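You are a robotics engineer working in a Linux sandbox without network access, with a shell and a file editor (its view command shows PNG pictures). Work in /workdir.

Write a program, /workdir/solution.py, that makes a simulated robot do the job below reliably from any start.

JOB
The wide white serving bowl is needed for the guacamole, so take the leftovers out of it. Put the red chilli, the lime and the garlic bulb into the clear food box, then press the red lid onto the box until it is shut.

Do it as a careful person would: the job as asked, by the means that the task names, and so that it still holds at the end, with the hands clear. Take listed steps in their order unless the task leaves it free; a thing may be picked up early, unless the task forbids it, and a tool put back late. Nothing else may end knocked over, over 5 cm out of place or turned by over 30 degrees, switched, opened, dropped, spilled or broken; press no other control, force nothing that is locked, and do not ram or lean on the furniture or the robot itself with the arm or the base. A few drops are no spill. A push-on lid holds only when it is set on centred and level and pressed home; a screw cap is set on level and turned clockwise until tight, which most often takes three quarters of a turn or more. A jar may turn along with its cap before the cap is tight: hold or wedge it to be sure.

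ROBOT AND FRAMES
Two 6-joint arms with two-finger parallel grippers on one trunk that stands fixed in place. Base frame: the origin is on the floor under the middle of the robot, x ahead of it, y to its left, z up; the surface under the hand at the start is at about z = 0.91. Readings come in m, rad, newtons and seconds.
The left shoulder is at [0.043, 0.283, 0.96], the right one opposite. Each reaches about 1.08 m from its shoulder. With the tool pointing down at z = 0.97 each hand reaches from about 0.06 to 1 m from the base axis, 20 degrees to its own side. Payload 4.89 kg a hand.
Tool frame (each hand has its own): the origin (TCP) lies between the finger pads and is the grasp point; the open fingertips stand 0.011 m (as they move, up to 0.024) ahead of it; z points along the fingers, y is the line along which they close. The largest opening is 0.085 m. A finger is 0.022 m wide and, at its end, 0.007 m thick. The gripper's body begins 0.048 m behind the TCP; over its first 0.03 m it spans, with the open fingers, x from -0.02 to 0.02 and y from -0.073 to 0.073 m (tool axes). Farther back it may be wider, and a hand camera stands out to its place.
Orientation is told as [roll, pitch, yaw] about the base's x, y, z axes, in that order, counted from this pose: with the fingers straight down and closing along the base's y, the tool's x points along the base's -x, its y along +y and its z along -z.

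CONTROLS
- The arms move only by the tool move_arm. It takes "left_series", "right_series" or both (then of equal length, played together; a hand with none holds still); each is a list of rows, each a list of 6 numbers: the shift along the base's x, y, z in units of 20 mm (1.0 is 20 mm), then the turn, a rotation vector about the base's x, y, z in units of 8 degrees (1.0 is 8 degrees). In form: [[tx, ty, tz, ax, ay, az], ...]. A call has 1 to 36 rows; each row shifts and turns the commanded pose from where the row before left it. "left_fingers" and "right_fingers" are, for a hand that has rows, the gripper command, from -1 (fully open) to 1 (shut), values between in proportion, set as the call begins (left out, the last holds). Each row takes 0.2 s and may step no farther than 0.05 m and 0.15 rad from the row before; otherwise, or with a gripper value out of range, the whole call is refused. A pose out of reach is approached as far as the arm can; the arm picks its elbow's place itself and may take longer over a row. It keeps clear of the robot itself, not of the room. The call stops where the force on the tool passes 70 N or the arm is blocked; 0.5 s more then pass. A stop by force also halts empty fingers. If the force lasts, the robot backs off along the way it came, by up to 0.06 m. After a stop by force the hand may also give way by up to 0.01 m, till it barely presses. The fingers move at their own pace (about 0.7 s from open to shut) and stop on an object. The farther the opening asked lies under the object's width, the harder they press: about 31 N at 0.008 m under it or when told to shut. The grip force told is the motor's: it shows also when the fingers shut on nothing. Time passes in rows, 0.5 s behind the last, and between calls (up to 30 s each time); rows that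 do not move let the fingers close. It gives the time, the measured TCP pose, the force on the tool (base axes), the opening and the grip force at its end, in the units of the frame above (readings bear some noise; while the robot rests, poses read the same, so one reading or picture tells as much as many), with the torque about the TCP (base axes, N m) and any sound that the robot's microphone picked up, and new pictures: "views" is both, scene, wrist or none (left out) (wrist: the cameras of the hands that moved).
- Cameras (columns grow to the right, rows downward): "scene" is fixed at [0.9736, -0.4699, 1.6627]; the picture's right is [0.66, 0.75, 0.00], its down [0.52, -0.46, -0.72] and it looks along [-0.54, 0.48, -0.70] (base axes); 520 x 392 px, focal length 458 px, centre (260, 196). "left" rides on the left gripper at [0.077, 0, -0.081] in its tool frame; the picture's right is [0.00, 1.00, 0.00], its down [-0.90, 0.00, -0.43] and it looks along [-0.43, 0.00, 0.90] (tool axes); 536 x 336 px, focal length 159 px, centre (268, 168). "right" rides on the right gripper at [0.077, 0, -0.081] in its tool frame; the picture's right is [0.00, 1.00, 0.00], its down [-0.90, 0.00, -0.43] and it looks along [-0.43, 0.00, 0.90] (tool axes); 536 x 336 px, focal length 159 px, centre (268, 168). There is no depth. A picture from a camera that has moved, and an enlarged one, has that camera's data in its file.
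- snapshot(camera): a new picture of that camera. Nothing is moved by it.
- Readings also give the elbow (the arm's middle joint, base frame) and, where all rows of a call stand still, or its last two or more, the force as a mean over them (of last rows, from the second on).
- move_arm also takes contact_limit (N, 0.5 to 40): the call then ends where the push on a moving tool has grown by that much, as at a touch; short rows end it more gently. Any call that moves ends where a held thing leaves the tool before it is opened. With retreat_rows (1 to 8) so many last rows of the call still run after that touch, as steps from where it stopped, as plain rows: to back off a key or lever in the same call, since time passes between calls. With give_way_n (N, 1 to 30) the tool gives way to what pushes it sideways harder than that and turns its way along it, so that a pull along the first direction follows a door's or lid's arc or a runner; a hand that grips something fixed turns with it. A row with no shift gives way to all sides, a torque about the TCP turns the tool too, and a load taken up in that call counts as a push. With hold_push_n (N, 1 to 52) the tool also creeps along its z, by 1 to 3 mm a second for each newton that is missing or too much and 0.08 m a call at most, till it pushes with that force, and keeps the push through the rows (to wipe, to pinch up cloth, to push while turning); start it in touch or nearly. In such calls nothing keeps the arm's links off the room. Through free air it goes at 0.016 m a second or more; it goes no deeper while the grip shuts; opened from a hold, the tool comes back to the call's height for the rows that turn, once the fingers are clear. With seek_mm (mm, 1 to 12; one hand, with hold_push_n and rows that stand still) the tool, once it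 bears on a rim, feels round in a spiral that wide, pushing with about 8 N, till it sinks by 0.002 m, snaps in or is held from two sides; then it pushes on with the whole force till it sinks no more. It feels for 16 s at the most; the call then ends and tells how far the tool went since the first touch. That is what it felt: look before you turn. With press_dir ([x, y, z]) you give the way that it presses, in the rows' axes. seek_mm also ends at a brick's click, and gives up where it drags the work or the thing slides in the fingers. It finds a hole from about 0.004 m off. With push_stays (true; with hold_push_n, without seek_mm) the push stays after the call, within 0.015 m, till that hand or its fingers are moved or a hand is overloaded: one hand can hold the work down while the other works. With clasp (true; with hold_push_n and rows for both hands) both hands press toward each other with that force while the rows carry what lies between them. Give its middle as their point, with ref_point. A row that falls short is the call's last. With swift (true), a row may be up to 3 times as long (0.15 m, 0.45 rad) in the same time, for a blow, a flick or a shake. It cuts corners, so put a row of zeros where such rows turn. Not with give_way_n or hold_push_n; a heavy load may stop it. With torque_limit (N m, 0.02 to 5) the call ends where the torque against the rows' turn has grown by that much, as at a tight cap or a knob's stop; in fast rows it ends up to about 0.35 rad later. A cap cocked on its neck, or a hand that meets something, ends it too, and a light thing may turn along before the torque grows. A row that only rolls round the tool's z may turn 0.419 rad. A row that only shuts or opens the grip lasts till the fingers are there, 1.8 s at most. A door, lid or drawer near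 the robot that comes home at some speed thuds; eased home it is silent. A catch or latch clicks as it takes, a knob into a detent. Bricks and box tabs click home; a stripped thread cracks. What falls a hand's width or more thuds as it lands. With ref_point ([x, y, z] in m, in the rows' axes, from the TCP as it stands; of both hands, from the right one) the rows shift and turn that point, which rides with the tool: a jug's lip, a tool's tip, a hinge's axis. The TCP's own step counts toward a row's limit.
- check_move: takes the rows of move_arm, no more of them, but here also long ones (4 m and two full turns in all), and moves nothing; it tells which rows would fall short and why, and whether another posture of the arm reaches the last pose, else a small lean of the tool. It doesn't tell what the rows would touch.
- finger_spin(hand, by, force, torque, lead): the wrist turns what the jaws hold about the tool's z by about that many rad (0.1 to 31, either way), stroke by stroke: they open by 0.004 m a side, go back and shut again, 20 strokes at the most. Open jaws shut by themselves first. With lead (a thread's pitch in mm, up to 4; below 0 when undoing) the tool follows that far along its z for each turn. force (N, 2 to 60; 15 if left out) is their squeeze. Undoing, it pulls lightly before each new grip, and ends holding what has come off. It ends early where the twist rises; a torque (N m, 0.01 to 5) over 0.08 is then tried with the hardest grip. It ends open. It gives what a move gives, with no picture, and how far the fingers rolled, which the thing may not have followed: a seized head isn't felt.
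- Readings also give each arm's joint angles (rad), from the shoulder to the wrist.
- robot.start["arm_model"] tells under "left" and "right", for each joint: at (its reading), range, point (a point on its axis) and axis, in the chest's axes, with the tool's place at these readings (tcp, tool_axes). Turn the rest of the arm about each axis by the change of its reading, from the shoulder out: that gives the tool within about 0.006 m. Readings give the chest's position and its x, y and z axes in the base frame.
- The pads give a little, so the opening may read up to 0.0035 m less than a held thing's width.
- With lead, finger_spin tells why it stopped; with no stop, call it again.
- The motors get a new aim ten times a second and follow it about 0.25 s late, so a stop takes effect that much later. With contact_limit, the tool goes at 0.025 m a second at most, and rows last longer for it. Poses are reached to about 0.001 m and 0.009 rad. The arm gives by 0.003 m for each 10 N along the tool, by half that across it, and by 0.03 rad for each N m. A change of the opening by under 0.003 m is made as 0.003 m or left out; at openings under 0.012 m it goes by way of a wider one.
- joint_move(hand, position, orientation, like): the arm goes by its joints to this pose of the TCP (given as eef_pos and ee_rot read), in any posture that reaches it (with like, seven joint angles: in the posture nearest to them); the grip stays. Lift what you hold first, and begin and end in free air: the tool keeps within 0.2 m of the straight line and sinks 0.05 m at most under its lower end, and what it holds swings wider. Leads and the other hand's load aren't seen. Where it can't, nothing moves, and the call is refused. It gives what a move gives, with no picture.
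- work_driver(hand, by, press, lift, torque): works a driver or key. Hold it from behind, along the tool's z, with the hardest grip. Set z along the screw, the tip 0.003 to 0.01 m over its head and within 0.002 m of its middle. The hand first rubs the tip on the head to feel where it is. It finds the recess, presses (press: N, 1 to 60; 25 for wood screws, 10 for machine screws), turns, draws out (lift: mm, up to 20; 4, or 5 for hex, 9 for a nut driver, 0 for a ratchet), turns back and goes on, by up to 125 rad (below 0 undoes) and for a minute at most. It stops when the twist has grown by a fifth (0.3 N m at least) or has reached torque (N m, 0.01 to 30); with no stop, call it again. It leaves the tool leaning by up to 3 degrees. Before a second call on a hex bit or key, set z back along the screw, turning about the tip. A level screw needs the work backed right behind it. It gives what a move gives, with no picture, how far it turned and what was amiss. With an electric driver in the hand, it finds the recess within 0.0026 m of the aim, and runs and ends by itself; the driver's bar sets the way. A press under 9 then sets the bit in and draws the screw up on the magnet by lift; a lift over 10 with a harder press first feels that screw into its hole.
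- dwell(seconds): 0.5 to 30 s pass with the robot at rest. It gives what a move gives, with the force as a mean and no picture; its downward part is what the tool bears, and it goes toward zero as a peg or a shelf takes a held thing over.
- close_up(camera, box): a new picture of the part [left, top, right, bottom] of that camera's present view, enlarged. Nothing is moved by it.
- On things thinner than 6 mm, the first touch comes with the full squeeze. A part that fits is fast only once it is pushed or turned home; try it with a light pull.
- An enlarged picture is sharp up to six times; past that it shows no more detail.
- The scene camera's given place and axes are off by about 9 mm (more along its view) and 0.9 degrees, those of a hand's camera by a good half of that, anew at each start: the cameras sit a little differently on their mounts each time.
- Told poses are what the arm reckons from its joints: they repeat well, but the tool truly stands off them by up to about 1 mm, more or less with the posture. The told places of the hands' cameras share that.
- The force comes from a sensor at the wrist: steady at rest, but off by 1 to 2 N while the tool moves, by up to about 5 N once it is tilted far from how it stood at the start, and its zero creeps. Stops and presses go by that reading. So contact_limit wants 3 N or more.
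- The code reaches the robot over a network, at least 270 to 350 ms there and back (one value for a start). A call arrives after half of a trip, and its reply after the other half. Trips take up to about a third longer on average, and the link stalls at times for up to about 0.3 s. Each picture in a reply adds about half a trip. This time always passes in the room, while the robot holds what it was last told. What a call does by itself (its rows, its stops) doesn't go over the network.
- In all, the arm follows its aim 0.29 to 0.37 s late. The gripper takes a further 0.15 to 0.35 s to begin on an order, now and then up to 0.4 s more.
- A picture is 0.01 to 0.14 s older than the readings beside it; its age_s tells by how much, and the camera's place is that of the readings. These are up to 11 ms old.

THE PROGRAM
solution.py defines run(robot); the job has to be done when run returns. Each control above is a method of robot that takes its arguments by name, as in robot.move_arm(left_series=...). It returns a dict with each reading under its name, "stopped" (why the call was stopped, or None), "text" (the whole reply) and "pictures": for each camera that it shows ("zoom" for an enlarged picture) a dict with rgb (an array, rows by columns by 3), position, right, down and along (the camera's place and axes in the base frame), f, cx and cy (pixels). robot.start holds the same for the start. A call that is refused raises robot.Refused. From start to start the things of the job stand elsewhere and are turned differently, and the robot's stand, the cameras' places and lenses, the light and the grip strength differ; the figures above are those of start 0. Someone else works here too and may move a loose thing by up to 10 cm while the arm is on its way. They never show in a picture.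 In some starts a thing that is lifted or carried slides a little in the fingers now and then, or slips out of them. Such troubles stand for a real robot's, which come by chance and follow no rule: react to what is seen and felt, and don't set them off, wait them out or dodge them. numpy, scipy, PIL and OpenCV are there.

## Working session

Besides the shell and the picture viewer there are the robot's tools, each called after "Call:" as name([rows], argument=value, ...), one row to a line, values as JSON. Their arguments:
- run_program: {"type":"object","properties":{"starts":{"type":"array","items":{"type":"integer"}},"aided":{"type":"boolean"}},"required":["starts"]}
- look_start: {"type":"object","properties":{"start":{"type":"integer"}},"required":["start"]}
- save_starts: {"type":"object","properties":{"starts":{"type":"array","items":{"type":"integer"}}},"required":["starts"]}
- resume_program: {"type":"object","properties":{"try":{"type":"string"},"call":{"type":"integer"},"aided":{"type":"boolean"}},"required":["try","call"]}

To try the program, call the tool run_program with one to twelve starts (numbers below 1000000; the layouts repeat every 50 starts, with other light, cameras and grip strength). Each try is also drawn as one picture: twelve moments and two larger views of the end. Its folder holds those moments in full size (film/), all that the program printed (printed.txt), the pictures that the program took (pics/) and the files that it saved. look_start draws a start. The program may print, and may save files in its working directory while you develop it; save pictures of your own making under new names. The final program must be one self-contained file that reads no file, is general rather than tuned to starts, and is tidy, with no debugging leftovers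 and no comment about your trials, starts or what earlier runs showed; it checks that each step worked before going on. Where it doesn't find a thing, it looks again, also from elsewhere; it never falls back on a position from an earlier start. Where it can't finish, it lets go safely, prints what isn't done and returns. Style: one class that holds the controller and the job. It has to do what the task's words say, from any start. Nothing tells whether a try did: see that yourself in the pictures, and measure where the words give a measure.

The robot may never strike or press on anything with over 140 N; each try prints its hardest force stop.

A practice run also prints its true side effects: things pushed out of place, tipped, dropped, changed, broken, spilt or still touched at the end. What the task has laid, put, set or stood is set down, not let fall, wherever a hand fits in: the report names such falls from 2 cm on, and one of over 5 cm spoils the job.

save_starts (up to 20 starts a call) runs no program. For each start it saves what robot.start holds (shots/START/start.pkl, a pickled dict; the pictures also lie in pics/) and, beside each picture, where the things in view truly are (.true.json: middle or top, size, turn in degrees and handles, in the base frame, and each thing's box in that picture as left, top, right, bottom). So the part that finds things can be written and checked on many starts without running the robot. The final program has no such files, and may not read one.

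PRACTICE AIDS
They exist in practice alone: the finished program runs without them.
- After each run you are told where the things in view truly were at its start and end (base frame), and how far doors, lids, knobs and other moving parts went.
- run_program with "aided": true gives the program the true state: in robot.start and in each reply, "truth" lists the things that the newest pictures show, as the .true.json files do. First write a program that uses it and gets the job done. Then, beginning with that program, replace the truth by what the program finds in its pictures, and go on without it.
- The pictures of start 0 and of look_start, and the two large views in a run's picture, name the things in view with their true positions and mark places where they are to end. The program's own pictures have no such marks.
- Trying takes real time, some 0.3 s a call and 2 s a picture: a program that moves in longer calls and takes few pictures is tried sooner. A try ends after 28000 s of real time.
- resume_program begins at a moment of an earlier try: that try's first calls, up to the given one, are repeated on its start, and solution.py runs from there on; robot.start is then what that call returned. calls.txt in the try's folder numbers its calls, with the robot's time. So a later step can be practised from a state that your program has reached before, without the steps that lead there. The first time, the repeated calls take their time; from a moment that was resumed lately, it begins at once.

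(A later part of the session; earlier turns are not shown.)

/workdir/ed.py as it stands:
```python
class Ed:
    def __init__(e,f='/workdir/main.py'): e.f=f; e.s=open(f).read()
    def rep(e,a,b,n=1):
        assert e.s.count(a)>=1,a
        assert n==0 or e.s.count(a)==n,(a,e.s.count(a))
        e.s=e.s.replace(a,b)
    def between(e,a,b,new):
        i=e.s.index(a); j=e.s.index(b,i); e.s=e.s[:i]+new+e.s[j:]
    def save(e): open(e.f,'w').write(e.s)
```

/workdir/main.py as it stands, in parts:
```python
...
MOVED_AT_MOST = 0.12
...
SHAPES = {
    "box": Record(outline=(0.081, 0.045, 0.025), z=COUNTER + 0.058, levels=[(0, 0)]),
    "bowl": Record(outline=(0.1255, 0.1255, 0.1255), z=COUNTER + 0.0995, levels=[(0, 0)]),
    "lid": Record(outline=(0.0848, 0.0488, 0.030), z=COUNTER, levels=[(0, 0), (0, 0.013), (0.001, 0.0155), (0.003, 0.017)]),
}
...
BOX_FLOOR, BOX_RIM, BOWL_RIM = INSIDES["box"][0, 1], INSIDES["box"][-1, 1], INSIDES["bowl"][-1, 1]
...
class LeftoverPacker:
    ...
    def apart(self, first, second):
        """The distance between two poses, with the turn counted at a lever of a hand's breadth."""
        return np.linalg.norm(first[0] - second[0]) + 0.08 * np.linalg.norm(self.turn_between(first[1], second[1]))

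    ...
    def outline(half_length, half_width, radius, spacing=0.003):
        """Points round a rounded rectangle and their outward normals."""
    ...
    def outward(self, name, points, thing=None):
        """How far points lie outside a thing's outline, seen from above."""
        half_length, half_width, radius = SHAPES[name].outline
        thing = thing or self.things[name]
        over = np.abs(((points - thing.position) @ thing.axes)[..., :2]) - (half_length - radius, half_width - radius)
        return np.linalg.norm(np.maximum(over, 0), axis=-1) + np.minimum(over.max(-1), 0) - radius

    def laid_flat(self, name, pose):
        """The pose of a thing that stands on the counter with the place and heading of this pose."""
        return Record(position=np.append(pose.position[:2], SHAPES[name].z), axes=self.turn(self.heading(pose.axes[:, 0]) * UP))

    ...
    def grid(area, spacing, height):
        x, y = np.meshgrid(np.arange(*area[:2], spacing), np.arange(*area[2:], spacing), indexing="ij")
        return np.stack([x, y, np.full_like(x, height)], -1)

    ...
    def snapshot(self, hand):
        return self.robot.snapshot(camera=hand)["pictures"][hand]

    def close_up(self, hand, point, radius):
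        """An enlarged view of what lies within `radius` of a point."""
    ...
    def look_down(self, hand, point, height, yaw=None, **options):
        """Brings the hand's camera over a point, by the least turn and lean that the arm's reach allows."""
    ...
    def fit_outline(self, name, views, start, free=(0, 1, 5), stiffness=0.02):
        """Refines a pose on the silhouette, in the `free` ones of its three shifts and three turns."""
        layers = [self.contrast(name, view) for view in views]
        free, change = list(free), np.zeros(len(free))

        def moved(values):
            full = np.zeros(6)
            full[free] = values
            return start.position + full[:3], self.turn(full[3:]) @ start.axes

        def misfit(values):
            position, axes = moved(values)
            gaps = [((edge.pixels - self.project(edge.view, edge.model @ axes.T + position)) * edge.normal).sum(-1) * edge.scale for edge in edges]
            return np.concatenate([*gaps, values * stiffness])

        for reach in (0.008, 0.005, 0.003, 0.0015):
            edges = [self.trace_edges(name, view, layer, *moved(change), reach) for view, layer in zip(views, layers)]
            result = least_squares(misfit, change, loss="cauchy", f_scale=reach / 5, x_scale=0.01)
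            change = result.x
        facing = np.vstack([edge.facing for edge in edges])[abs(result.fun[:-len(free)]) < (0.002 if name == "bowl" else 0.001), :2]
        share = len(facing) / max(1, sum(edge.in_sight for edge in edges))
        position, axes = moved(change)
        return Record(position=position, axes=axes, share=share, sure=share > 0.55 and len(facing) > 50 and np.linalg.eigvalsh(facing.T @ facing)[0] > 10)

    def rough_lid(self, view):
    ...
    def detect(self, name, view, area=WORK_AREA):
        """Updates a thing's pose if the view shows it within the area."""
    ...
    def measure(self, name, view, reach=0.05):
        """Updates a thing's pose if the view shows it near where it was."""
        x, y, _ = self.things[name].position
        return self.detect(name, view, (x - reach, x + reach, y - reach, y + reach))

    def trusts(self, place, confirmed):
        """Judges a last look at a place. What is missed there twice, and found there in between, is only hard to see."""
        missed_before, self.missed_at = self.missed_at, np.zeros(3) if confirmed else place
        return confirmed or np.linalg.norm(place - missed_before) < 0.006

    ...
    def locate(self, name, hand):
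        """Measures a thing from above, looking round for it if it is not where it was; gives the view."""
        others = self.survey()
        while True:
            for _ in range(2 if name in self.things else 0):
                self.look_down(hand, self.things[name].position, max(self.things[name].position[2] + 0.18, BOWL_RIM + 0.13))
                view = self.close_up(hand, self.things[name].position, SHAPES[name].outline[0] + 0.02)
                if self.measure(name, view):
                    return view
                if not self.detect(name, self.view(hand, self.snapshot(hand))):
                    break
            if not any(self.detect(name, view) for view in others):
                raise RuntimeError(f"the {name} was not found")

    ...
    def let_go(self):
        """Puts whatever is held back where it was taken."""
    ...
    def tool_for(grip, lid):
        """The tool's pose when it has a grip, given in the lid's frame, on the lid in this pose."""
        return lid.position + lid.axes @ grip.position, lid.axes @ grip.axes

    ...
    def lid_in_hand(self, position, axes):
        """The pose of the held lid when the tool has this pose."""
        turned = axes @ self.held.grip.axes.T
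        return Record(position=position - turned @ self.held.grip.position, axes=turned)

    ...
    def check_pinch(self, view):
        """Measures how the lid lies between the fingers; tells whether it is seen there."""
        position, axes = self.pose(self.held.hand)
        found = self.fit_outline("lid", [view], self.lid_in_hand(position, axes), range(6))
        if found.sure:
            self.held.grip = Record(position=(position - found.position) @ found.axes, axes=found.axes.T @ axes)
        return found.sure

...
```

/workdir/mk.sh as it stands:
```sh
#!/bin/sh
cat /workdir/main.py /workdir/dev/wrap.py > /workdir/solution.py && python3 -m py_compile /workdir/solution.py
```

```bash
cd /workdir && sed -n 700,1050p main.py
```

```text
    def round_patches(self, layer, hiding):
        """Outlines of the patches of the garlic's size in which a layer is higher than round about."""
        usable = cv2.erode((~hiding).astype(np.float32), self.disc(5))
        layer = cv2.GaussianBlur(layer * usable, (0, 0), 2) / (cv2.GaussianBlur(usable, (0, 0), 2) + 1e-4)
        radius = RADIUS["garlic bulb"] / FOOD_PIXEL
        span = np.arange(-int(1.45 * radius), int(1.45 * radius) + 1)
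        distance = np.hypot(*np.meshgrid(span, span)) / radius
        means = []
        for zone, least in ((distance < 0.85, 0.5), ((distance > 1.12) & (distance < 1.45), 0.25)):
            share, total = (cv2.filter2D(image, -1, zone / zone.sum(), borderType=cv2.BORDER_CONSTANT) for image in (usable, layer * usable))
            means.append(np.where(share > least, total / (share + 1e-6), np.nan))
        score = np.nan_to_num(means[0] - means[1])
        rows, columns = np.indices(score.shape)
        outlines = []
        while score.max() > 0.012 and len(outlines) < 3:
            i, j = np.unravel_index(score.argmax(), score.shape)
            distance = np.hypot(rows - i, columns - j) / radius
            mask = (layer > (means[0][i, j] + means[1][i, j]) / 2) & (usable > 0) & (distance < 1.4)
            contours = cv2.findContours(cv2.morphologyEx(mask.astype(np.uint8), cv2.MORPH_OPEN, self.disc(25)), cv2.RETR_EXTERNAL, cv2.CHAIN_APPROX_NONE)[0]
            outlines += [contour[:, 0] for contour in sorted(contours, key=cv2.contourArea)[-1:]]
            score[distance < 1.2] = 0
        return outlines

    def fit_food(self, name, origin, rays, free, start, expected):
        """Fits the food's balls to rays along its outline, of which the `free` ones graze it and the others may hit it.

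        The food is taken to rest on what is under it or, if `start` is its expected pose, to be near that.
        """
        shown = FOODS[name][:, 0] < CHILLI_RED_END - 0.004
        side = self.unit(np.cross(UP, start.axis))

        def placed(values):
            return Record(centre=values[:3], axis=self.unit(start.axis + values[3] * side + values[4] * UP), bow=start.bow + values[5] * side)

        def gaps(food):
            centres, radii = self.balls(name, food)
            if name == "chilli":
                radii = radii * (1 - CHILLI_FLATNESS * min(1, (np.cross(food.bow, rays[0]) ** 2).sum()))
            distances = (np.linalg.norm(np.cross(centres[shown] - origin, rays[:, None]), axis=-1) - radii[shown]).min(1)
            return np.where(free, distances, np.maximum(distances, 0))

        def misfit(values):
            food = placed(values)
            if expected:
                prior = [*(0.6 * (food.centre - start.centre)), *(0.01 * (food.axis - start.axis))]
            else:
                prior = [food.centre[2] - self.resting_height(name, food.centre), 0.025 * food.axis[2], 1e-4 * values[3]]
            if name == "chilli" and not expected:
                level = origin + rays * (food.centre[2] - origin[2]) / rays[:, 2:]
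                prior.append(0.005 * np.tanh((((level - food.centre) @ food.axis).max() - CHILLI_RED_END) / 0.01))
            prior += [0.0003 * values[5], 0.02 * max(0, np.linalg.norm(food.bow) - 1.1)]
            distances = gaps(food)
            return np.append(np.sign(distances) * 0.0015 * np.sqrt(np.log1p((distances / 0.0015) ** 2)), 1.2 * np.array(prior))

        food = placed(least_squares(misfit, np.append(start.centre, [0, 0, 0]), x_scale=[0.01, 0.01, 0.01, 0.3, 0.3, 1], max_nfev=40).x)
        food.error = np.minimum(abs(gaps(food)), 0.005).sum() / free.sum()
        return food

    def spot(self, name, view, point, radius, expected=None):
        """The food's pose if the view shows it within `radius` of a point, else None."""
        view = self.facing_view(view, point, radius + HALF_LENGTH[name] + 0.02)
        in_bowl = self.vessel_at(point) == "bowl"
        outlines, hiding = self.food_blobs(name, view, in_bowl)
        hiding = cv2.dilate(hiding.astype(np.uint8), self.disc(11)) > 0
        found = []
        for outline in outlines:
            pixels = outline[np.linspace(0, len(outline) - 1, 90).astype(int)]
            free = ~hiding[pixels[:, 1], pixels[:, 0]]
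            if free.mean() < max(0.3, 70 / len(outline)) * min(1, radius / 0.025):
                continue
            flat = self.on_plane(view, pixels + 0.5, point[2])
            flat = self.on_plane(view, pixels + 0.5, self.resting_height(name, flat.mean(0)))
            axis = np.linalg.svd(flat - flat.mean(0), full_matrices=False)[2][0]
            bows = (-0.6, 0.6) if name == "chilli" else (0,)
            starts = [Record(centre=flat.mean(0) + 0.008 * way, axis=way, bow=bow * np.cross(UP, way)) for way in (axis, -axis) for bow in bows]
            for start in starts if expected is None else [expected]:
                found.append(self.fit_food(name, view.origin, self.rays(view, pixels + 0.5), free, start, expected is not None))
        found = [food for food in found if food.error < (0.003 if name == "garlic bulb" else 0.0024)
                 and np.linalg.norm(self.on_plane(view, self.project(view, food.centre), point[2]) - point) < radius]
        if expected is None:
            found = [food for food in found if (self.vessel_at(food.centre) == "bowl") == in_bowl
                     and -0.008 < food.centre[2] - self.resting_height(name, food.centre) < 0.05]
        return min(found, key=lambda food: food.error, default=None)

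    def note_foods(self, vessel, hand):
        """Notes the foods that the camera sees in a vessel."""
        middle = np.append(self.things[vessel].position[:2], COUNTER + 0.025)
        view = self.close_up(hand, middle, 0.095)
        seen = {name: self.spot(name, view, middle, 0.085) for name in FOODS if self.held is None or name != self.held.name}
        seen = {name: food for name, food in seen.items() if food is not None and self.vessel_at(food.centre) == vessel}
        self.foods.update(seen)
        return seen

    def inspect(self, vessel, hand):
        self.locate(vessel, hand)
        return self.note_foods(vessel, hand)

    def find_food(self, name, first, set_down=False):
        """Looks for a food in the vessels, beginning with `first`, then on the counter, then all over again from other sides.

        A food that has just been set down in the box and is in neither vessel's picture lies hidden where it was put.
        """
        last = self.foods.pop(name, None)
        for turn in (0, 1.3):
            for vessel in sorted(INSIDES, key=lambda vessel: vessel != first):
                self.inspect(vessel, "left")
                if name not in self.foods and turn:
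                    middle = self.middle_yaw("left", self.things[vessel].position)
                    yaw = self.yaw_and_tilt("left", *self.aim["left"])[0]
                    self.look_down("left", self.things[vessel].position, BOWL_RIM + 0.13, yaw - np.copysign(turn, yaw - middle))
                    self.note_foods(vessel, "left")
                if name in self.foods:
                    return
            if not set_down and self.search_counter(name, last and last.centre):
                return
        if not set_down:
            raise RuntimeError(f"the {name} was not found")
        self.foods[name] = last

    def search_counter(self, name, lost_at):
        """Looks over the open counter, first where the food was last, and confirms each find from close above."""
        for view in self.survey(lost_at):
            under = np.append(view.origin[:2], COUNTER + 0.02)
            for offset in product((-0.13, 0, 0.13), (-0.13, 0, 0.13), (0,)):
                food = None if self.vessel_at(under + offset) == "bowl" else self.spot(name, view, under + offset, 0.13)
                if food is not None:
                    hand = self.handiest(food.centre, view.camera)
                    self.look_down(hand, food.centre, BOWL_RIM + 0.13)
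                    food = self.spot(name, self.close_up(hand, food.centre, 0.09), food.centre, 0.04)
                if food is not None:
                    self.foods[name] = food
                    return True
        return False

    # ------------------------------------------------------------------ handling the foods

    @staticmethod
    def tilts(*degrees):
        """Level rotation vectors of these sizes in many directions, and no tilt at all."""
        return [np.zeros(3)] + [np.radians(size) * np.array([np.cos(way), np.sin(way), 0])
                                for size in degrees for way in np.arange(0, 2 * np.pi, np.pi / (4 if size < 20 else 6))]

    @staticmethod
    def extent(name, food, way):
        """How far a food's body reaches from its middle line in a direction."""
        return (FOODS[name][:, 2] + (name != "chilli") * FOODS[name][:, 0] * (food.axis @ way)).max()

    @staticmethod
    def point_on(name, food, along):
        return food.centre + along * food.axis + np.interp(along, *FOODS[name].T[:2]) * food.bow

    def room_at(self, name, position, axes, width, opening):
        """The least clearance of the hand as it comes down round a food and closes on it, or the reverse."""
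        points = np.vstack([self.hand_points(width), *(self.hand_points(opening) - back * UP for back in (0, 0.012, 0.024))])
        return self.clearance(points @ axes.T + position + 0.003 * UP, self.vessel_at(position), name).min()

    def can_approach(self, hand, position, axes):
        return all(self.reaches(hand, position - back * axes[:, 2], axes) for back in (0, APPROACH))

    def plan_grasp(self, name, hand):
        """The grasp within reach that keeps the hand clearest of the vessel and the other foods."""
        food = self.foods[name]
        thin, ahead = name == "chilli", self.heading(food.axis)
        if thin:
            turns, tilts = (0, np.pi), np.radians([*product((0, -7, 7, -15, 15), (0, -10, 10, -20, 20, -30, 30), (0,))])
            holds = [*product((0.004, 0.012, 0.019, 0.026), (0,), (0.01, 0.016))]
        else:
            turns, tilts = np.arange(0, 2 * np.pi, np.pi / 12), self.tilts(8, 16, 28)
            holds = [*product((0,), (0, -0.0035, 0.0035), (0.013, 0.024))]
        best = Record(score=-np.inf)
        for turn, tilt in product(turns, tilts):
            axes = self.attitude(ahead + turn, self.turn(ahead * UP) @ tilt)
            width = 2 * self.extent(name, food, axes[:, 1])
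            awkward = 0.004 * np.linalg.norm(tilt) + 0.25 * width + 0.012 * thin * np.linalg.norm(tilt)
            awkward += 0.0003 * abs(self.yaw_and_tilt(hand, food.centre, axes)[0] - self.middle_yaw(hand, food.centre))
            for along, aside, spare in holds:
                position = self.point_on(name, food, along) + axes @ (aside, 0, GRASP_DEPTH[name] - self.tip_ahead(width))
                score, opening = 0.1 * spare - 0.08 * abs(along - 0.024) - 0.3 * abs(aside) - awkward, min(width + spare, MAX_OPENING)
                if score + GRASP_ROOM > best.score and self.can_approach(hand, position, axes):
                    room = self.room_at(name, position, axes, width, opening)
                    if score + min(room, GRASP_ROOM) > best.score:
                        best = Record(score=score + min(room, GRASP_ROOM), position=position, axes=axes, opening=opening, width=width, room=room)
        if not np.isfinite(best.score):
            raise RuntimeError(f"the {name} is out of reach")
        return best

    def squeeze(self, name, hand, width):
        """Closes the fingers in steps until they press hard enough; tells whether something of this width is between them."""
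        steps, enough = SQUEEZES[name]
        for step in steps:
            self.set_fingers(hand, width + step)
            if self.grip_force(hand) < enough:
                self.move(hand, self.aim[hand])
            if self.grip_force(hand) >= enough:
                break
        return self.grip_force(hand) > 2

    def pick(self, name, hand, grasp):
        """Takes a food up, after a last look that it has not moved; tells whether it is in the hand."""
        food, position, axes, back = self.foods[name], grasp.position, grasp.axes, APPROACH * grasp.axes[:, 2]
        self.travel(hand, position - back, axes, opening=grasp.opening)
        seen = self.spot(name, self.close_up(hand, food.centre, 0.08), food.centre, 0.012, food)
        if not self.trusts(food.centre, seen is not None):
            return False
        if self.move(hand, (position - back, axes), (position - back / 8, axes), step=0.005, touch=4):
            self.move(hand, (position, axes), step=0.0015, touch=3)
        if (position - self.pose(hand)[0]) @ axes[:, 2] < 0.005:
            if self.squeeze(name, hand, grasp.width):
                self.held = Record(name=name, hand=hand, pose=self.within(food, *self.pose(hand)), taken_at=self.aim[hand])
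                self.shift(hand, -back, step=0.012)
                if self.still_holding():
                    return True
            self.set_fingers(hand, grasp.opening)
        self.move(hand, (position - back, axes), step=0.012)
        return False

    def set_aside(self, wanted, hand):
        """Moves a food that crowds another round the bowl's axis, so that it comes to rest as it did before."""
        point = self.point_on(wanted, self.foods[wanted], 0.024 * (wanted == "chilli"))
        grasps = {name: self.plan_grasp(name, hand) for name, food in self.foods.items() if name != wanted and self.vessel_at(food.centre) == "bowl"}
        name = max(grasps, key=lambda name: min(grasps[name].room, GRASP_ROOM) - 0.25 * (np.linalg.norm(self.foods[name].centre - point) - RADIUS[name]))
        centre, grasp = self.foods[name].centre, grasps[name]
        middle, best = self.things["bowl"].position, Record(score=-np.inf)
        for angle in np.radians(np.arange(50, 311, 10)):
            spin = self.turn(angle * UP)
            position, place = (middle + spin @ (spot - middle) for spot in (grasp.position, centre))
            room = min(self.room_at(name, position, spin @ grasp.axes, grasp.width, grasp.width + RELEASE_GAP), self.food_clearance(place, name) - RADIUS[name])
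            score = np.linalg.norm(place - point) + 6 * min(room, 0.002)
            if score > best.score and self.can_approach(hand, position, spin @ grasp.axes):
                best = Record(score=score, spin=spin)
        if not np.isfinite(best.score) or not self.pick(name, hand, grasp):
            return
        position, axes = self.held.taken_at
        position, axes = middle + best.spin @ (position - middle), best.spin @ axes
        self.move(hand, (position - APPROACH * axes[:, 2], axes))
        if self.still_holding():
            self.move(hand, (position - 0.002 * UP, axes), step=0.005, touch=3)
            self.release()
            self.move(hand, (position - APPROACH * axes[:, 2], axes), step=0.012)

    def release(self):
        if self.still_holding():
            self.set_fingers(self.held.hand, self.opening(self.held.hand) + RELEASE_GAP)
        self.held = None

    def let_go(self):
        """Puts whatever is held back where it was taken."""
        if self.still_holding():
            hand, (position, axes) = self.held.hand, self.held.taken_at
            if self.held.name == "lid":
                self.carry_lid(self.lid_in_hand(position, axes))
            else:
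                self.travel(hand, *self.reachable(hand, position - APPROACH * axes[:, 2], axes))
        if self.still_holding():
            self.move(hand, (position - 0.003 * UP, axes), step=0.005, touch=3)
            self.release()
            self.shift(hand, -0.04 * axes[:, 2], step=0.012)

    def still_holding(self):
        """Checks the grip, and notes where the hand is in case the load has left it."""
        held = self.held
        if held is None:
            return False
        if held.name in FOODS:
            self.foods[held.name] = self.carried(held.pose, *self.pose(held.hand))
        else:
            self.things["lid"] = self.lid_in_hand(*self.pose(held.hand))
        if self.grip_force(held.hand) < 0.5 or self.opening(held.hand) < 0.006:
            self.held = None
        return self.held is not None

    def relief(self, ignore, margin):
        """A function that tells how low a rigid set of points can come over places in the box, keeping a margin sideways."""
        x, y, _ = self.things["box"].position
        grid = self.grid((x - 0.16, x + 0.16, y - 0.16, y + 0.16), 0.001, 0)
        heights = np.where(self.outward("bowl", grid) < 0.008, BOWL_RIM, np.interp(self.outward("box", grid) + margin, *INSIDES["box"].T))
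        for name, food in self.foods.items():
            for centre, radius in zip(*self.balls(name, food)) if name != ignore else ():
                inside = (radius + margin / 2) ** 2 - ((grid - centre)[..., :2] ** 2).sum(-1)
                heights = np.where(inside > 0, np.maximum(heights, centre[2] + np.sqrt(abs(inside))), heights)

        def lowest(points, places):
            cells = np.round((places[:, None, :2] + points[:, :2] - grid[0, 0, :2]) / 0.001).astype(int).clip(0, min(heights.shape) - 1)
            return (heights[cells[..., 0], cells[..., 1]] - points[:, 2]).max(1)

        return lowest

    def underside(self, name, food):
        """Points on the lower half of a food, from its middle."""
        centres, radii = self.balls(name, food)
        dips, ways = ((0.1, 0.8), 4) if name == "chilli" else ((0, 0.3, 0.6, 0.9, 1.2), 14)
        rays = [(np.cos(dip) * np.cos(way), np.cos(dip) * np.sin(way), -np.sin(dip))
                for dip in dips for way in self.heading(food.axis) + np.arange(ways) * 2 * np.pi / ways] + [(0, 0, -1)]
        return (centres[::2, None] + radii[::2, None, None] * np.array(rays)).reshape(-1, 3) - food.centre

    def worth(self, name, food, offsets):
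        """How well places in the box suit a food: the chilli belongs with its back to a side, the lime at the chilli's thick end."""
        along, across = self.things["box"].axes.T[:2]
        if name == "chilli":
            return 1.5 * np.minimum(offsets @ across * np.copysign(1, food.bow @ across), 0.008)
        if name == "lime" and "chilli" in self.foods:
            toward_stem = offsets @ self.foods["chilli"].axis
            return 0.15 * toward_stem + 3 * np.minimum(toward_stem - 0.012, 0)
        return 0.1 * abs(offsets @ along)

    def plan_release(self):
        """Where and how to set the held food down: lowest in the box, flat on its floor, and leaving room for what follows."""
        held, box = self.held, self.things["box"]
        name, thin = held.name, held.name == "chilli"
        opening = self.opening(held.hand) + RELEASE_GAP
        hand_points = self.hand_points(opening) - held.pose.centre
        lowest, snug = self.relief(name, 0.003), self.relief(name, 0.001)
        local = self.grid((-0.004, 0.005, -0.016, 0.017) if thin else (-0.044, 0.045, -0.012, 0.013), 0.002, 0).reshape(-1, 3)
        places = box.position + local @ box.axes.T
        turns = [-self.heading(TOOL_DOWN @ held.pose.axis)] if thin else np.pi / 2 + np.radians([0, -15, 15, -30, 30])
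        best = Record(cost=np.inf)
        for turn, flip, tilt in product(turns, (0, np.pi), self.tilts(8, 16, 24, 34)):
            axes = self.attitude(self.heading(box.axes[:, 0]) + turn + flip, box.axes @ tilt)
            food = self.carried(held.pose, 0, axes)
            food_points = self.underside(name, food)
            resting = snug(food_points, places)
            heights = np.maximum(lowest(hand_points @ axes.T, places) + 0.002, resting)
            fall, perch = (level + food_points[:, 2].min() - BOX_FLOOR for level in (heights, resting))
            costs = fall + 2 * np.maximum(fall - 0.012, 0) + 1.5 * perch + 0.008 * np.linalg.norm(tilt) - self.worth(name, food, places - box.position)
            costs += 0.1 * thin * np.linalg.norm(np.cross(food.axis, box.axes[:, 0]))
            costs += 0.0005 * abs(self.yaw_and_tilt(held.hand, box.position, axes)[0] - self.yaw_and_tilt(held.hand, *self.aim[held.hand])[0])
            k = costs.argmin()
            position = np.append(places[k, :2], heights[k]) - axes @ held.pose.centre
            over = position + (BOX_RIM + 0.015 - BOX_FLOOR - fall[k]) * UP
            if costs[k] < best.cost and self.reaches(held.hand, position, axes) and self.reaches(held.hand, over, axes):
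                best = Record(cost=costs[k], position=position, over=over, axes=axes, opening=opening, fall=fall[k])
        if not np.isfinite(best.cost):
            raise RuntimeError("the box is out of reach")
        return best

    def check_grip(self):
        """Measures how the held food lies between the fingers."""
        held = self.held
        position, axes = self.pose(held.hand)
        expected = self.carried(held.pose, position, axes)
        seen = self.spot(held.name, self.close_up(held.hand, expected.centre, HALF_LENGTH[held.name] + 0.02), expected.centre, 0.03, expected)
        if seen is not None:
            held.pose = self.within(seen, position, axes)

    def place(self):
        """Sets the held food down in the box; tells whether it stayed in the hand until then."""
        hand = self.held.hand
        for tries_left in reversed(range(4)):
            release = self.plan_release()
            self.look_down(hand, self.things["box"].position, BOX_RIM + 0.19, self.yaw_and_tilt(hand, release.position, release.axes)[0])
```

```bash
cd /workdir && sed -n 1050,1390p main.py
```

```text
            self.look_down(hand, self.things["box"].position, BOX_RIM + 0.19, self.yaw_and_tilt(hand, release.position, release.axes)[0])
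            if self.still_holding():
                self.inspect("box", hand)
            if not self.still_holding():
                return False
            self.check_grip()
            release = self.plan_release()
            self.travel(hand, release.over, release.axes)
            if not self.still_holding():
                return False
            if not self.is_in_place("box", hand, 0.004):
                continue
            self.move(hand, (release.position, release.axes), step=0.004, touch=3)
            held_on = self.still_holding()
            fall = release.fall + self.pose(hand)[0][2] - release.position[2]
            if held_on and fall < (np.clip(release.fall + 0.004, 0.022, 0.03) if tries_left else 0.04):
                self.release()
            self.move(hand, (release.over, release.axes), step=0.01)
            if self.held is None:
                return held_on
        raise RuntimeError(f"there was no way to set the {self.held.name} down in the box")

    def plan_tuck(self, name, hand, way):
        """The push that brings a food against the box's wall in this direction, with the fingertips as low as there is room for."""
        food, box, thin = self.foods[name], self.things["box"], name == "chilli"
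        slack, opening = TUCKED[name] - way @ (food.centre - box.position), 0.03 * thin
        lead = self.extent(name, food, way) + (FINGER_HALF_WIDTH if thin else 0.013)
        starts = food.centre - (lead + np.arange(0.002, 0.022, 0.001))[:, None] * way
        ends = food.centre + (np.linspace(-0.002, slack, 6) - lead)[:, None] * way
        lowest, rest = self.relief(None, 0.002), self.relief(name, 0.002)
        best = Record(cost=np.inf)
        for flip, tilt in product((-np.pi / 2, np.pi / 2), self.tilts(6, 12, 24)):
            axes = self.attitude(self.heading(box.axes[:, 0]) + flip, box.axes @ tilt)
            tip = self.tip_ahead(opening) * axes[:, 2]
            points = self.hand_points(opening) @ axes.T - tip
            heights = np.maximum(lowest(points, starts), rest(points, ends).max()) + 0.002
            heights = np.maximum(heights, BOX_FLOOR + RADIUS[name] - 0.009)
            k = (heights - 0.2 * np.minimum(np.arange(len(starts)) * 0.001, 0.005)).argmin()
            start, end = (np.append(place[:2], heights[k]) - tip for place in (starts[k], ends[-1]))
            over = start + (BOX_RIM + 0.02 - heights[k]) * UP
            cost = heights[k] + 3 * max(0, heights[k] - food.centre[2]) + 0.01 * np.linalg.norm(tilt) + 0.2 * slack - 0.007 * food.bow @ way
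            cost += 0.0003 * abs(self.yaw_and_tilt(hand, start, axes)[0] - self.yaw_and_tilt(hand, *self.aim[hand])[0])
            if cost < best.cost and all(self.reaches(hand, position, axes) for position in (over, start, end)):
                best = Record(cost=cost, way=way, over=over, start=start, end=end, axes=axes, opening=opening, above=heights[k] - food.centre[2])
        return best

    def tuck(self, name, tolerance):
        """Pushes the chilli to a side of the box, its back to the wall if it can, or the lime to an end; tells whether it pushed."""
        food, box, thin = self.foods[name], self.things["box"], name == "chilli"
        across, offset = box.axes[:, int(thin)], food.centre - box.position
        if TUCKED[name] - abs(across @ offset) + 0.03 * thin * abs(across @ food.axis) < tolerance:
            return False
        hand = self.handiest(food.centre + 0.07 * UP, "left")
        push = min((self.plan_tuck(name, hand, way) for way in (across, -across) if way @ offset >= -0.012 * thin), key=lambda push: push.cost)
        if not np.isfinite(push.cost) or push.above > 0.6 * RADIUS[name]:
            return False
        self.travel(hand, push.over, push.axes, opening=push.opening)
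        self.move(hand, (push.start, push.axes), step=0.004, touch=3)
        if self.pose(hand)[0][2] < push.start[2] + 0.004:
            self.move(hand, (np.append(push.end[:2], self.aim[hand][0][2]), push.axes), step=0.002, touch=4)
            self.shift(hand, -0.003 * push.way)
        self.shift(hand, (push.over[2] - self.aim[hand][0][2]) * UP, step=0.015)
        return True

    def carrier(self, name):
        """The left hand, unless the right one is much nearer to the farther of the food and the box."""
        far = {hand: max(np.linalg.norm((point - self.base[hand])[:2]) for point in (self.foods[name].centre, self.things["box"].position)) for hand in SIDE}
        return "right" if far["left"] > max(0.9, far["right"] + 0.03) else "left"

    def pack(self, name):
        """Brings one food into the box and moves it aside there if others are to follow."""
        self.find_food(name, "bowl")
        room_needed = -0.002
        for _ in range(10):
            if self.vessel_at(self.foods[name].centre) == "box":
                break
            hand, picked = self.carrier(name), False
            grasp = self.plan_grasp(name, hand)
            crowded = sum(self.vessel_at(self.foods[other].centre) == "bowl" for other in self.foods) > 1 and self.vessel_at(grasp.position) == "bowl"
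            if crowded and grasp.room < room_needed:
                self.set_aside(name, hand)
                room_needed = min(room_needed, -0.001) - 0.001
            else:
                picked = self.pick(name, hand, grasp)
                room_needed = 0.001
            self.find_food(name, "box" if picked else "bowl", picked and self.place())
        if self.vessel_at(self.foods[name].centre) != "box":
            raise RuntimeError(f"the {name} could not be moved")
        self.undone.remove(name)
        for tolerance in (0.004, 0.011, 0.011) if name in TUCKED else ():
            box, centre = self.things["box"], self.foods[name].centre
            if not self.tuck(name, tolerance):
                break
            self.find_food(name, "box", True)
            if np.linalg.norm(self.things["box"].position - box.position) > 0.004 or np.linalg.norm(self.foods[name].centre - centre) < 0.003:
                break

    # ------------------------------------------------------------------ handling the lid

    @staticmethod
    def tool_for(grip, lid):
        """The tool's pose when it has a grip, given in the lid's frame, on the lid in this pose."""
        return lid.position + lid.axes @ grip.position, lid.axes @ grip.axes

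    def seat(self, end):
        """The pose of the lid on the box's rim, turned by `end` against the box."""
        box = self.things["box"]
        return Record(position=np.append(box.position[:2], BOX_RIM), axes=box.axes @ self.turn(end * UP))

    def off_seat(self):
        """How far the lid's corners lie from their places on the box, sideways and in height.

        A lid that is down over the rim all round shows where the box under it stands.
        """
        lid, corners = self.things["lid"], np.array([*product((-0.07, 0.07), (-0.035, 0.035), (0,))])
        if abs(lid.position[2] + corners @ lid.axes[2] - LID_SHUT).max() < 0.005 and self.vessel_at(lid.position) != "bowl":
            self.update("box", self.laid_flat("box", lid))
        seat = self.seat(np.pi * (lid.axes[:, 0] @ self.things["box"].axes[:, 0] < 0))
        gaps = lid.position - seat.position + corners @ (lid.axes - seat.axes).T
        return np.linalg.norm(gaps[:, :2], axis=1).max(), gaps[:, 2].max()

    def plan_pinch(self, view, avoid):
        """The hand and the grip on a long side of the lid's rim that let it be taken up and laid on the box most upright."""
        lid, best = self.things["lid"], Record(cost=np.inf)
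        beside = self.grid((-0.03, 0.03, 0.06, 0.09), 0.0015, 0) @ lid.axes.T
        for hand, side, flip, lean, end in product(SIDE, (-1, 1), (0, np.pi), np.radians([0, -8, 8, -16, 16, -24, 24]), (0, np.pi)):
            axes = self.attitude(flip, (0, lean, 0))
            tip = np.array([0, side * LID_GRIP, LID_PANEL + FINGER_HALF_WIDTH * abs(np.sin(lean))])
            grip = Record(position=tip - self.tip_ahead(LID_OPENING) * axes[:, 2], axes=axes)
            poses = [self.tool_for(grip, lid), self.tool_for(grip, self.seat(end))]
            if not all(self.reaches(hand, position + lift * UP, axes) for position, axes in poses for lift in (0, 0.025)):
                continue
            yaws = [self.yaw_and_tilt(hand, *pose)[0] for pose in poses]
            cost = 4 * abs(lean) + 0.2 * abs(yaws[1] - yaws[0]) + 0.6 * (side == avoid)
            cost += 0.3 * (1 - self.counter_texture(view, lid.position + side * beside)[1].mean())
            cost += 40 * max(0, 0.006 - self.clearance(self.hand_points(LID_OPENING) @ poses[0][1].T + poses[0][0], None).min())
            for yaw, (position, _) in zip(yaws, poses):
                cost += np.linalg.norm(position - self.base[hand]) + 0.04 * abs(yaw - self.middle_yaw(hand, position))
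            if cost < best.cost:
                best = Record(cost=cost, hand=hand, side=side, grip=grip, end=end)
        if not np.isfinite(best.cost):
            raise RuntimeError("no hand reaches both the lid and the box")
        return best

    def reachable(self, hand, position, axes):
        """The pose itself or, if the arm is too short for it, the same place with the tool leaning."""
        if self.reaches(hand, position, axes):
            return position, axes
        return self.leaning_pose(hand, position, self.yaw_and_tilt(hand, position, axes)[0])

    def take_lid(self, pinch):
        """Pinches the lid's rim, with the inner finger on its panel; tells whether the rim is between the fingers."""
        hand, lid = pinch.hand, self.things["lid"]
        position, axes = self.tool_for(pinch.grip, lid)
        self.make_room(hand, self.things["box"].position)
        self.travel(hand, *self.reachable(hand, position + 0.07 * lid.axes[:, 2], axes), opening=LID_OPENING)
        if not self.measure("lid", self.view(hand, self.snapshot(hand))) or np.linalg.norm(self.things["lid"].position - lid.position) > 0.015:
            return False
        lid = self.things["lid"]
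        (position, axes), normal = self.tool_for(pinch.grip, lid), lid.axes[:, 2]
        depth = 0.004 if lid.position[2] == COUNTER else 0.002
        self.move(hand, (position + 0.045 * normal, axes))
        if self.move(hand, (position + 0.008 * normal, axes), step=0.005, touch=4):
            self.move(hand, (position - depth * normal, axes), step=0.0012, touch=3)
            self.set_fingers(hand, 0)
            if abs(self.opening(hand) - LID_RIM_WIDTH) < 0.003:
                self.held = Record(name="lid", hand=hand, grip=pinch.grip, taken_at=self.aim[hand])
                return True
            self.set_fingers(hand, LID_OPENING)
        self.shift(hand, 0.04 * normal, step=0.012)
        return False

    def lid_in_hand(self, position, axes):
        """The pose of the held lid when the tool has this pose."""
        turned = axes @ self.held.grip.axes.T
        return Record(position=position - turned @ self.held.grip.position, axes=turned)

    def carry_lid(self, lid):
        """Brings the held lid over a place; it stays low until it has to rise for the box or the bowl."""
        hand, grip = self.held.hand, self.held.grip
        start = self.lid_in_hand(*self.aim[hand])
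        yaws = [self.yaw_and_tilt(hand, *self.tool_for(grip, pose))[0] for pose in (start, lid)]
        rim = self.outline(*SHAPES["lid"].outline, 0.01)[0]
        height = COUNTER + 0.025 if start.position[2] < COUNTER + 0.004 else max(start.position[2], BOX_RIM + 0.015)
        goals, last = [], start
        for part in np.linspace(0, 1, 2 + int(max(np.linalg.norm(lid.position - start.position) / 0.025, abs(yaws[1] - yaws[0]) / 0.1))):
            pose = Record(position=start.position + part * (lid.position - start.position),
                          axes=self.turn((min(1, part / 0.7) - 1) * (yaws[1] - yaws[0]) * UP) @ lid.axes)
            box_gap, bowl_gap = (self.outward(name, pose.position + rim @ pose.axes.T).min() for name in ("box", "bowl"))
            needed = BOWL_RIM + 0.015 if bowl_gap < 0.008 else BOX_RIM + 0.015 if box_gap < 0.025 or bowl_gap < 0.06 else 0
            stations, height = [last, pose] if needed > height or part == 0 else [pose], max(height, needed)
            goals += [self.reachable(hand, *self.tool_for(grip, Record(position=np.append(at.position[:2], height), axes=at.axes))) for at in stations]
            last = pose
        self.move(hand, *goals, step=0.03)

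    def check_pinch(self, view):
        """Measures how the lid lies between the fingers; tells whether it is seen there."""
        position, axes = self.pose(self.held.hand)
        found = self.fit_outline("lid", [view], self.lid_in_hand(position, axes), range(6))
        if found.sure:
            self.held.grip = Record(position=(position - found.position) @ found.axes, axes=found.axes.T @ axes)
        return found.sure

    def lay_lid(self, end):
        """Lays the held lid on the box, aligned by a picture that shows both; without one it puts the lid back and seeks the box."""
        held, hand = self.held, self.held.hand
        for spread in (1, 1, 1.7, 1.7):
            box, beside = self.things["box"], self.seat(end)
            position, axes = self.tool_for(held.grip, beside)
            beside.position += spread * (0.45 * (beside.position - position) - 0.018 * axes[:, 0]) * (1, 1, 0)
            self.carry_lid(beside)
            if not self.still_holding():
                return
            view = self.view(hand, self.snapshot(hand))
            seen = self.measure("box", view) or self.measure("box", view, MOVED_AT_MOST)
            if seen and self.check_pinch(view) and np.linalg.norm(self.things["box"].position - box.position) < 0.012:
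                break
        else:
            self.let_go()
            self.locate("box", hand)
            return
        position, axes = self.tool_for(held.grip, self.seat(end))
        over, laid = (np.append(position[:2], self.aim[hand][0][2] - 0.005), axes), (position + 0.001 * UP, axes)
        if self.move(hand, over, laid, step=0.012):
            self.move(hand, laid)
        self.release()
        self.shift(hand, 0.025 * UP, step=0.012)

    def nudge_lid(self, hand):
        """Pushes a lid that hangs askew from its low side, so that its high side drops over the rim too; tells whether it pushed."""
        lid, box = self.things["lid"], self.things["box"]
        slope, offset = lid.axes[:, 2] @ box.axes, (lid.position - box.position) @ box.axes
        k = 0 if abs(slope[0]) > 0.02 and abs(slope[1]) < 0.1 else 1
        way = -box.axes[:, k] * np.copysign(1, slope[k] if abs(slope[k]) > 0.02 else offset[k])
        half = SHAPES["lid"].outline[k]
        edge = lid.position - half * way + (0.003 - half * abs(slope[k])) * UP
        hand, best = self.handiest(edge - 0.02 * way + 0.06 * UP, hand), Record(cost=np.inf)
        for flip, tilt in product((0, np.pi), self.tilts(8, 16, 26)):
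            axes = self.attitude(self.heading(way) + flip, box.axes @ tilt)
            opening = 0.06 if k and abs(axes[2, 1]) < 0.01 else 0.01
            points = self.hand_points(opening) @ axes.T
            tips = points[points[:, 2] < points[:, 2].min() + 0.016]
            touching = edge - np.cross(UP, way) * (tips @ np.cross(UP, way)).mean() - way * (tips @ way).max() - UP * tips[:, 2].min()
            start = touching - 0.006 * way
            cost = 20 * np.linalg.norm(tilt) + abs(self.yaw_and_tilt(hand, start, axes)[0] - self.yaw_and_tilt(hand, *self.aim[hand])[0])
            clear = np.maximum(self.outward("bowl", start + points), (start + points)[:, 2] - BOWL_RIM).min() > 0.005
            if cost < best.cost and clear and self.reaches(hand, start + 0.04 * UP, axes):
                best = Record(cost=cost, start=start, touching=touching, axes=axes, opening=opening)
        if not np.isfinite(best.cost):
            return False
        self.travel(hand, best.start + 0.04 * UP, best.axes, opening=best.opening)
        if self.move(hand, (best.start, best.axes), step=0.004, touch=3):
            push = max(0.002, (box.position - lid.position) @ way) + 0.0015
            self.move(hand, (best.touching + push * way, best.axes), step=0.0015, touch=8)
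            self.shift(hand, -0.004 * way)
        self.shift(hand, 0.04 * UP, step=0.015)
        return True

    def press_lid(self, hand):
        """Presses on the middle of the lid with shut fingers; tells whether it snapped home and stays there with the hand away."""
        middle = np.append(self.things["lid"].position[:2], LID_SHUT + LID_PANEL)
        yaw = self.yaw_and_tilt(hand, *self.aim[hand])[0]
        axes = self.leaning_pose(hand, middle + 0.03 * UP, yaw, self.tip_ahead(0) * UP)[1]
        position = middle - self.tip_ahead(0) * axes[:, 2] + FINGER_HALF_WIDTH * abs(axes[2, 0]) * UP
        self.travel(hand, position + 0.03 * UP, axes, opening=0)
        if not self.is_in_place("lid", hand, 0.012):
            return False
        self.heard = ""
        self.move(hand, (position - 0.025 * UP, axes), step=0.002, touch=LID_FORCE)
        home = self.pose(hand)[0][2] < position[2] + 0.004 and "snap" in self.heard
        self.move(hand, (position + 0.03 * UP, axes), step=0.008)
        if home:
            self.park(hand)
        return home and "pop" not in self.heard

    def close_box(self):
        """Lays the lid on the box, eases it over the rim and presses it; takes it up again if it slips away or will not snap."""
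        hand, avoid, remedies, nudges_left = "right", 0, [], 8
        for _ in range(24):
            if "lid" in self.things:
                hand = self.handiest(self.things["lid"].position + 0.05 * UP, hand)
            view = self.locate("lid", hand)
            sideways, height = self.off_seat()
            if not (sideways < 0.016 and -0.016 < height < 0.014):
                remedies = []
            if not remedies:
                pinch = self.plan_pinch(view, avoid)
                hand, avoid = pinch.hand, pinch.side
                if self.take_lid(pinch):
                    self.lay_lid(pinch.end)
                    avoid, remedies = 0, ["nudge", "nudge", "press", "nudge", "press"]
            elif remedies[0] == "nudge" and height > -0.005 and nudges_left and self.nudge_lid(hand):
                remedies, nudges_left = remedies[1:], nudges_left - 1
            elif self.press_lid(hand):
                self.undone.remove("lid")
                return
            else:
                remedies = remedies[remedies.index("press") + 1:]
        raise RuntimeError("the lid would not shut")

    # ------------------------------------------------------------------ the job

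    def look_around(self):
        """Calibrates the hand cameras on the counter's pattern and gets a first fix on the box, the bowl and the lid."""
        pictures = {hand: [self.robot.start["pictures"][hand]] for hand in SIDE}
        for stations in LOOKOUTS:
            for x, y, height, yaw in stations:
                self.play({hand: self.path(hand, [(np.array([x, side * y, COUNTER + height]), self.attitude(side * yaw))], 0.045) for hand, side in SIDE.items()})
                for hand in SIDE:
                    pictures[hand].append(self.snapshot(hand))
            if all([self.calibrate(hand, pictures[hand]) for hand in SIDE]):
                break
        views = [self.view(hand, picture) for hand in SIDE for picture in pictures[hand]]
        for name in SHAPES:
            found = self.search(name, views, WORK_AREA)
            if found.score > 0.55:
                self.things[name] = self.fit_outline(name, views, found)
        for name in INSIDES:
            if name not in self.things:
                self.locate(name, "left")

    def run(self):
        try:
            self.look_around()
            for name in FOODS:
                self.pack(name)
            self.close_box()
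        except (RuntimeError, self.robot.Refused) as trouble:
            print(f"Stopped, because {trouble}. Not done: {', '.join(self.undone)}.")
            self.let_go()
        for hand in SIDE:
            self.park(hand)


def run(robot):
    LeftoverPacker(robot).run()
```

```bash
cd /workdir && cp main.py main_069.py && cat > e1.py <<'EOF'
from ed import Ed
e = Ed()
e.rep('''            for _ in range(2 if name in self.things else 0):
                self.look_down(hand, self.things[name].position, max(self.things[name].position[2] + 0.18, BOWL_RIM + 0.13))
                view = self.close_up(hand, self.things[name].position, SHAPES[name].outline[0] + 0.02)
                if self.measure(name, view):
                    return view
                if not self.detect(name, self.view(hand, self.snapshot(hand))):
                    break
''', '''            for looks_left in (2, 1, 0) if name in self.things else ():
                place = self.things[name].position
                self.look_down(hand, place, max(place[2] + 0.18, BOWL_RIM + 0.13))
                view = self.close_up(hand, place, SHAPES[name].outline[0] + 0.02)
                if self.measure(name, view):
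                    if np.linalg.norm((self.things[name].position - place)[:2]) < 0.02 or not looks_left:
                        return view
                elif not self.detect(name, self.view(hand, self.snapshot(hand))):
                    break
''')
e.rep('''        return Record(position=position, axes=axes, share=share, sure=share > 0.55 and len(facing) > 50 and np.linalg.eigvalsh(facing.T @ facing)[0] > 10)
''', '''        sure = share > 0.55 and len(facing) > 50 and np.linalg.eigvalsh(facing.T @ facing)[0] > 10
        return Record(position=position, axes=axes, share=share, count=len(facing), sure=sure)
''')
e.rep('''    def trusts(self, place, confirmed):
''', '''    def agrees(self, name, view):
        """Whether the edges in a view lie where the thing is believed to be, even if they are too few to measure it by."""
        known = self.things[name]
        found = self.fit_outline(name, [view], known)
        return found.share > 0.7 and found.count > 40 and self.apart((found.position, found.axes), (known.position, known.axes)) < 0.004

    def trusts(self, place, confirmed):
''')
e.rep('''            if self.held.name == "lid":
                self.carry_lid(self.lid_in_hand(position, axes))
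            else:
''', '''            if self.held.name == "lid":
                place = self.room_for_lid(self.lid_in_hand(position, axes))
                position, axes = self.tool_for(self.held.grip, place)
                self.carry_lid(place)
            else:
''')
e.rep('''"""Puts whatever is held back where it was taken."""''', '''"""Sets whatever is held down again where it was taken."""''')
e.rep('''    def carry_lid(self, lid):
''', '''    def room_for_lid(self, lid):
        """The pose on the counter, near this one and with its heading, in which the lid is clear of the box and the bowl."""
        flat = self.laid_flat("lid", lid)
        places = flat.position + self.grid((-0.15, 0.155, -0.15, 0.155), 0.01, 0).reshape(-1, 3)
        rims = places[:, None] + self.outline(*SHAPES["lid"].outline, 0.01)[0] @ flat.axes.T
        gaps = np.minimum(self.outward("box", rims), self.outward("bowl", rims)).min(1)
        costs = np.linalg.norm(places - flat.position, axis=1) + 0.5 * np.linalg.norm(places[:, :2] - (0.6, 0), axis=1)
        return Record(position=places[(costs + 10 * np.maximum(0.02 - gaps, 0)).argmin()], axes=flat.axes)

    def carry_lid(self, lid):
''')
e.rep('''            seen = self.measure("box", view) or self.measure("box", view, MOVED_AT_MOST)
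            if seen and self.check_pinch(view) and np.linalg.norm(self.things["box"].position - box.position) < 0.012:
                break
        else:
            self.let_go()
            self.locate("box", hand)
            return
''', '''            seen = self.measure("box", view) or self.agrees("box", view) or self.measure("box", view, MOVED_AT_MOST)
            aligned = self.check_pinch(view) and seen and np.linalg.norm(self.things["box"].position - box.position) < 0.012
            if aligned:
                break
        if not self.trusts(self.things["box"].position, aligned):
            self.let_go()
            self.locate("box", hand)
            return
''')
e.save()
EOF
python3 e1.py && cat dev/wrap.py | head -120 && cat dev/stale.py
```

```text
# ---- development wrapper
import time as _time, pickle as _pickle
_LOG = open("log.txt", "w")
def _fmt(v):
    if isinstance(v, np.ndarray):
        return str(np.round(v, 4).tolist()) if v.size <= 3 else (f"R(h={np.degrees(np.arctan2(v[1,0],v[0,0])):.1f},z={np.round(v[:,2],2).tolist()})" if v.shape == (3, 3) else f"arr{v.shape}")
    if isinstance(v, Record):
        return "view" if hasattr(v, "rgb") else "{" + " ".join(f"{k}={_fmt(x)}" for k, x in vars(v).items()) + "}"
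    if isinstance(v, (float, np.floating)):
        return f"{v:.4f}"
    if isinstance(v, (tuple, list)):
        return "(" + ",".join(_fmt(x) for x in v[:4]) + ")"
        return "{" + " ".join(str(k) for k in v) + "}"
    return str(v)
class _Spy:
    def __init__(self, robot):
        self._r = robot; self.start = robot.start; self.Refused = robot.Refused; self.truth = {}; self.n = 0; self.t = 0; self.seen = set(); self.last = {}
    def __getattr__(self, name):
        def call(**kw):
            r = getattr(self._r, name)(**kw); self.n += 1; self.t = r.get("t", self.t)
            for x in r.get("truth") or []:
                key = (x.get("centre"), x.get("yaw"), x.get("tilt"))
                if x["name"] not in self.seen:
                    self.seen.add(x["name"]); print("      THING", x["name"], x.get("centre"), x.get("size"), x.get("foot_top_z"), file=_LOG)
                if x["name"] in ("chilli", "lime", "garlic bulb", "food box", "lid", "serving bowl") and self.truth.get(x["name"]) != key:
                    self.truth[x["name"]] = key; print(f"      TRUE {x['name']} {key}", file=_LOG)
            if name == "move_arm":
                h = "left" if "left_series" in kw else "right"
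                now = np.array(r[h+'_eef_pos']); was = self.last.get(h, np.array(self.start[h+'_eef_pos']))
                err = np.round((now - was - 0.02 * np.array(kw[h+'_series'])[:, :3].sum(0)) * 1000, 1).tolist()
                self.last = {s: np.array(r[s+'_eef_pos']) for s in SIDE}
                heard = [l for l in r["text"].splitlines() if l.startswith("heard")]
                print(f"    #{self.n} t={self.t} {h[0]} rows={len(kw[h+'_series'])} {r[h+'_eef_pos']} {r[h+'_ee_rot']} w={r[h+'_width']}/{r[h+'_finger_force']} F={r[h+'_contact_force']} {str(r['stopped'] or '')[:48] + (r['stopped'] or '')[-_TAIL:]} {heard or ''} E={err}", file=_LOG)
            _LOG.flush()
            return r
        return call
_DUMP = []; _TAIL = 1
def _trace(name):
    inner = getattr(LeftoverPacker, name)
    def outer(self, *a, **k):
        if name in _ENTER:
            print(f"> {name} {_fmt(a[:2])} #{self.robot.n}", file=_LOG)
        out = inner(self, *a, **k)
        if name == "check_pinch":
            g = self.held.grip; print("  grip", _fmt(g.position), np.round(np.degrees(Rotation.from_matrix(g.axes @ TOOL_DOWN).as_euler("ZYX")), 2), file=_LOG)
        print(f"  = {name} {a[0] if a and isinstance(a[0], str) else ''} -> {_fmt(out)}", file=_LOG); _LOG.flush()
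        if name in ("spot", "fit_outline") and _SAVE:
            _DUMP.append((name, a, k, out, self.robot.n, dict(self.things), dict(self.robot.truth)))
        return out
    setattr(LeftoverPacker, name, outer)
_SAVE = True
_ENTER = ("pack", "pick", "place", "tuck", "find_food", "search_counter", "take_lid", "lay_lid", "nudge_lid", "press_lid", "let_go", "set_aside")
for _n in _ENTER + ("spot", "fit_outline", "plan_grasp", "plan_release", "plan_tuck", "calibrate", "plan_pinch", "check_pinch", "off_seat", "rough_lid"):
    if hasattr(LeftoverPacker, _n):
        _trace(_n)
def run(robot):
    packer = LeftoverPacker(_Spy(robot))
    try:
        packer.run()
    finally:
        _pickle.dump((packer.tone, packer.mount, _DUMP), open("dump.pkl", "wb"))
        print("sim time", packer.robot.t, "calls", packer.robot.n)


# ---- stale beliefs, to try the recovery
_rng = np.random.default_rng()
_done = set()
def _stale(self, names, size, tag):
    if tag in _done:
        return
    _done.add(tag)
    for _ in range(200):
        a = _rng.uniform(0, 2 * np.pi); d = size * np.array([np.cos(a), np.sin(a), 0]); spin = self.turn(_rng.uniform(-0.35, 0.35) * UP)
        c = self.things[names[0]].position + d
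        if 0.42 < c[0] < 0.76 and all(np.linalg.norm((c - t.position)[:2]) > (0.22 if "bowl" in (k, names[0]) else 0.15) for k, t in self.things.items() if k not in names):
            break
    for name in names:
        old = self.things[name]
        self.update(name, Record(position=old.position + d, axes=spin @ old.axes))
    print("> STALE", tag, names, d.round(3), file=_LOG)
def _hook(method, before=None, after=None):
    inner = getattr(LeftoverPacker, method)
    def outer(self, *a, **k):
        if before: before(self, *a)
        out = inner(self, *a, **k)
        if after: after(self, *a)
        return out
    setattr(LeftoverPacker, method, outer)
_hook("look_around", after=lambda s: [_stale(s, [n], 0.09, "first " + n) for n in ("box", "bowl", "lid") if n in s.things])
_hook("carrier", before=lambda s, name: name == "lime" and _stale(s, ["bowl"], 0.07, "pick"))
_hook("check_grip", after=lambda s: s.held.name == "lime" and _stale(s, ["box"], 0.07, "place"))
_hook("tuck", before=lambda s, name, t: name == "lime" and _stale(s, ["box"], 0.05, "tuck"))
_hook("plan_pinch", before=lambda s, *a: _stale(s, ["lid"], 0.08, "pinch"))
_hook("lay_lid", before=lambda s, *a: _stale(s, ["box"], 0.09, "lay"))
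_hook("press_lid", before=lambda s, *a: _stale(s, ["box", "lid"], 0.06, "press"))
```

```bash
cd /workdir && ./mk.sh && cat dev/stale.py >> solution.py && python3 -c "import solution" && cat sm.py | head -50
```

```text
import sys,glob,re
for d in sorted(glob.glob(f'/workdir/runs/{sys.argv[1]}*'),key=lambda d:(d.split('/')[-1][:3],int(d.split('start')[-1]))):
    out=[];L=open(d+'/log.txt').read().splitlines()
    for l in L:
        m=re.match(r'> (\w+) \((.*?)\) #(\d+)',l)
        if m and m[1] not in('find_food',):
            a=m[2].split(',')[0][:2] if m[1] in('pack','pick','tuck') else ''
            out.append(('\n   ' if m[1]=='pack' else '')+f"{m[1]}{':'+a if a else ''}#{m[3]}")
        m=re.match(r'  = (pick|place|take_lid|press_lid|tuck) .*-> (\w+)',l)
        if m and m[2]=='False': out.append('(-)' if m[1]=='tuck' else 'FAIL')
        if 'held thing' in l: out.append('SLIP')
        if 'heard' in l: out.append(re.search(r'heard: ([^\']*)',l)[1].upper()[:14])
    lid=[l for l in L if 'TRUE lid' in l][-1:]
    print(d.split('/')[-1],' '.join(out),lid[0].strip() if lid else '')
```

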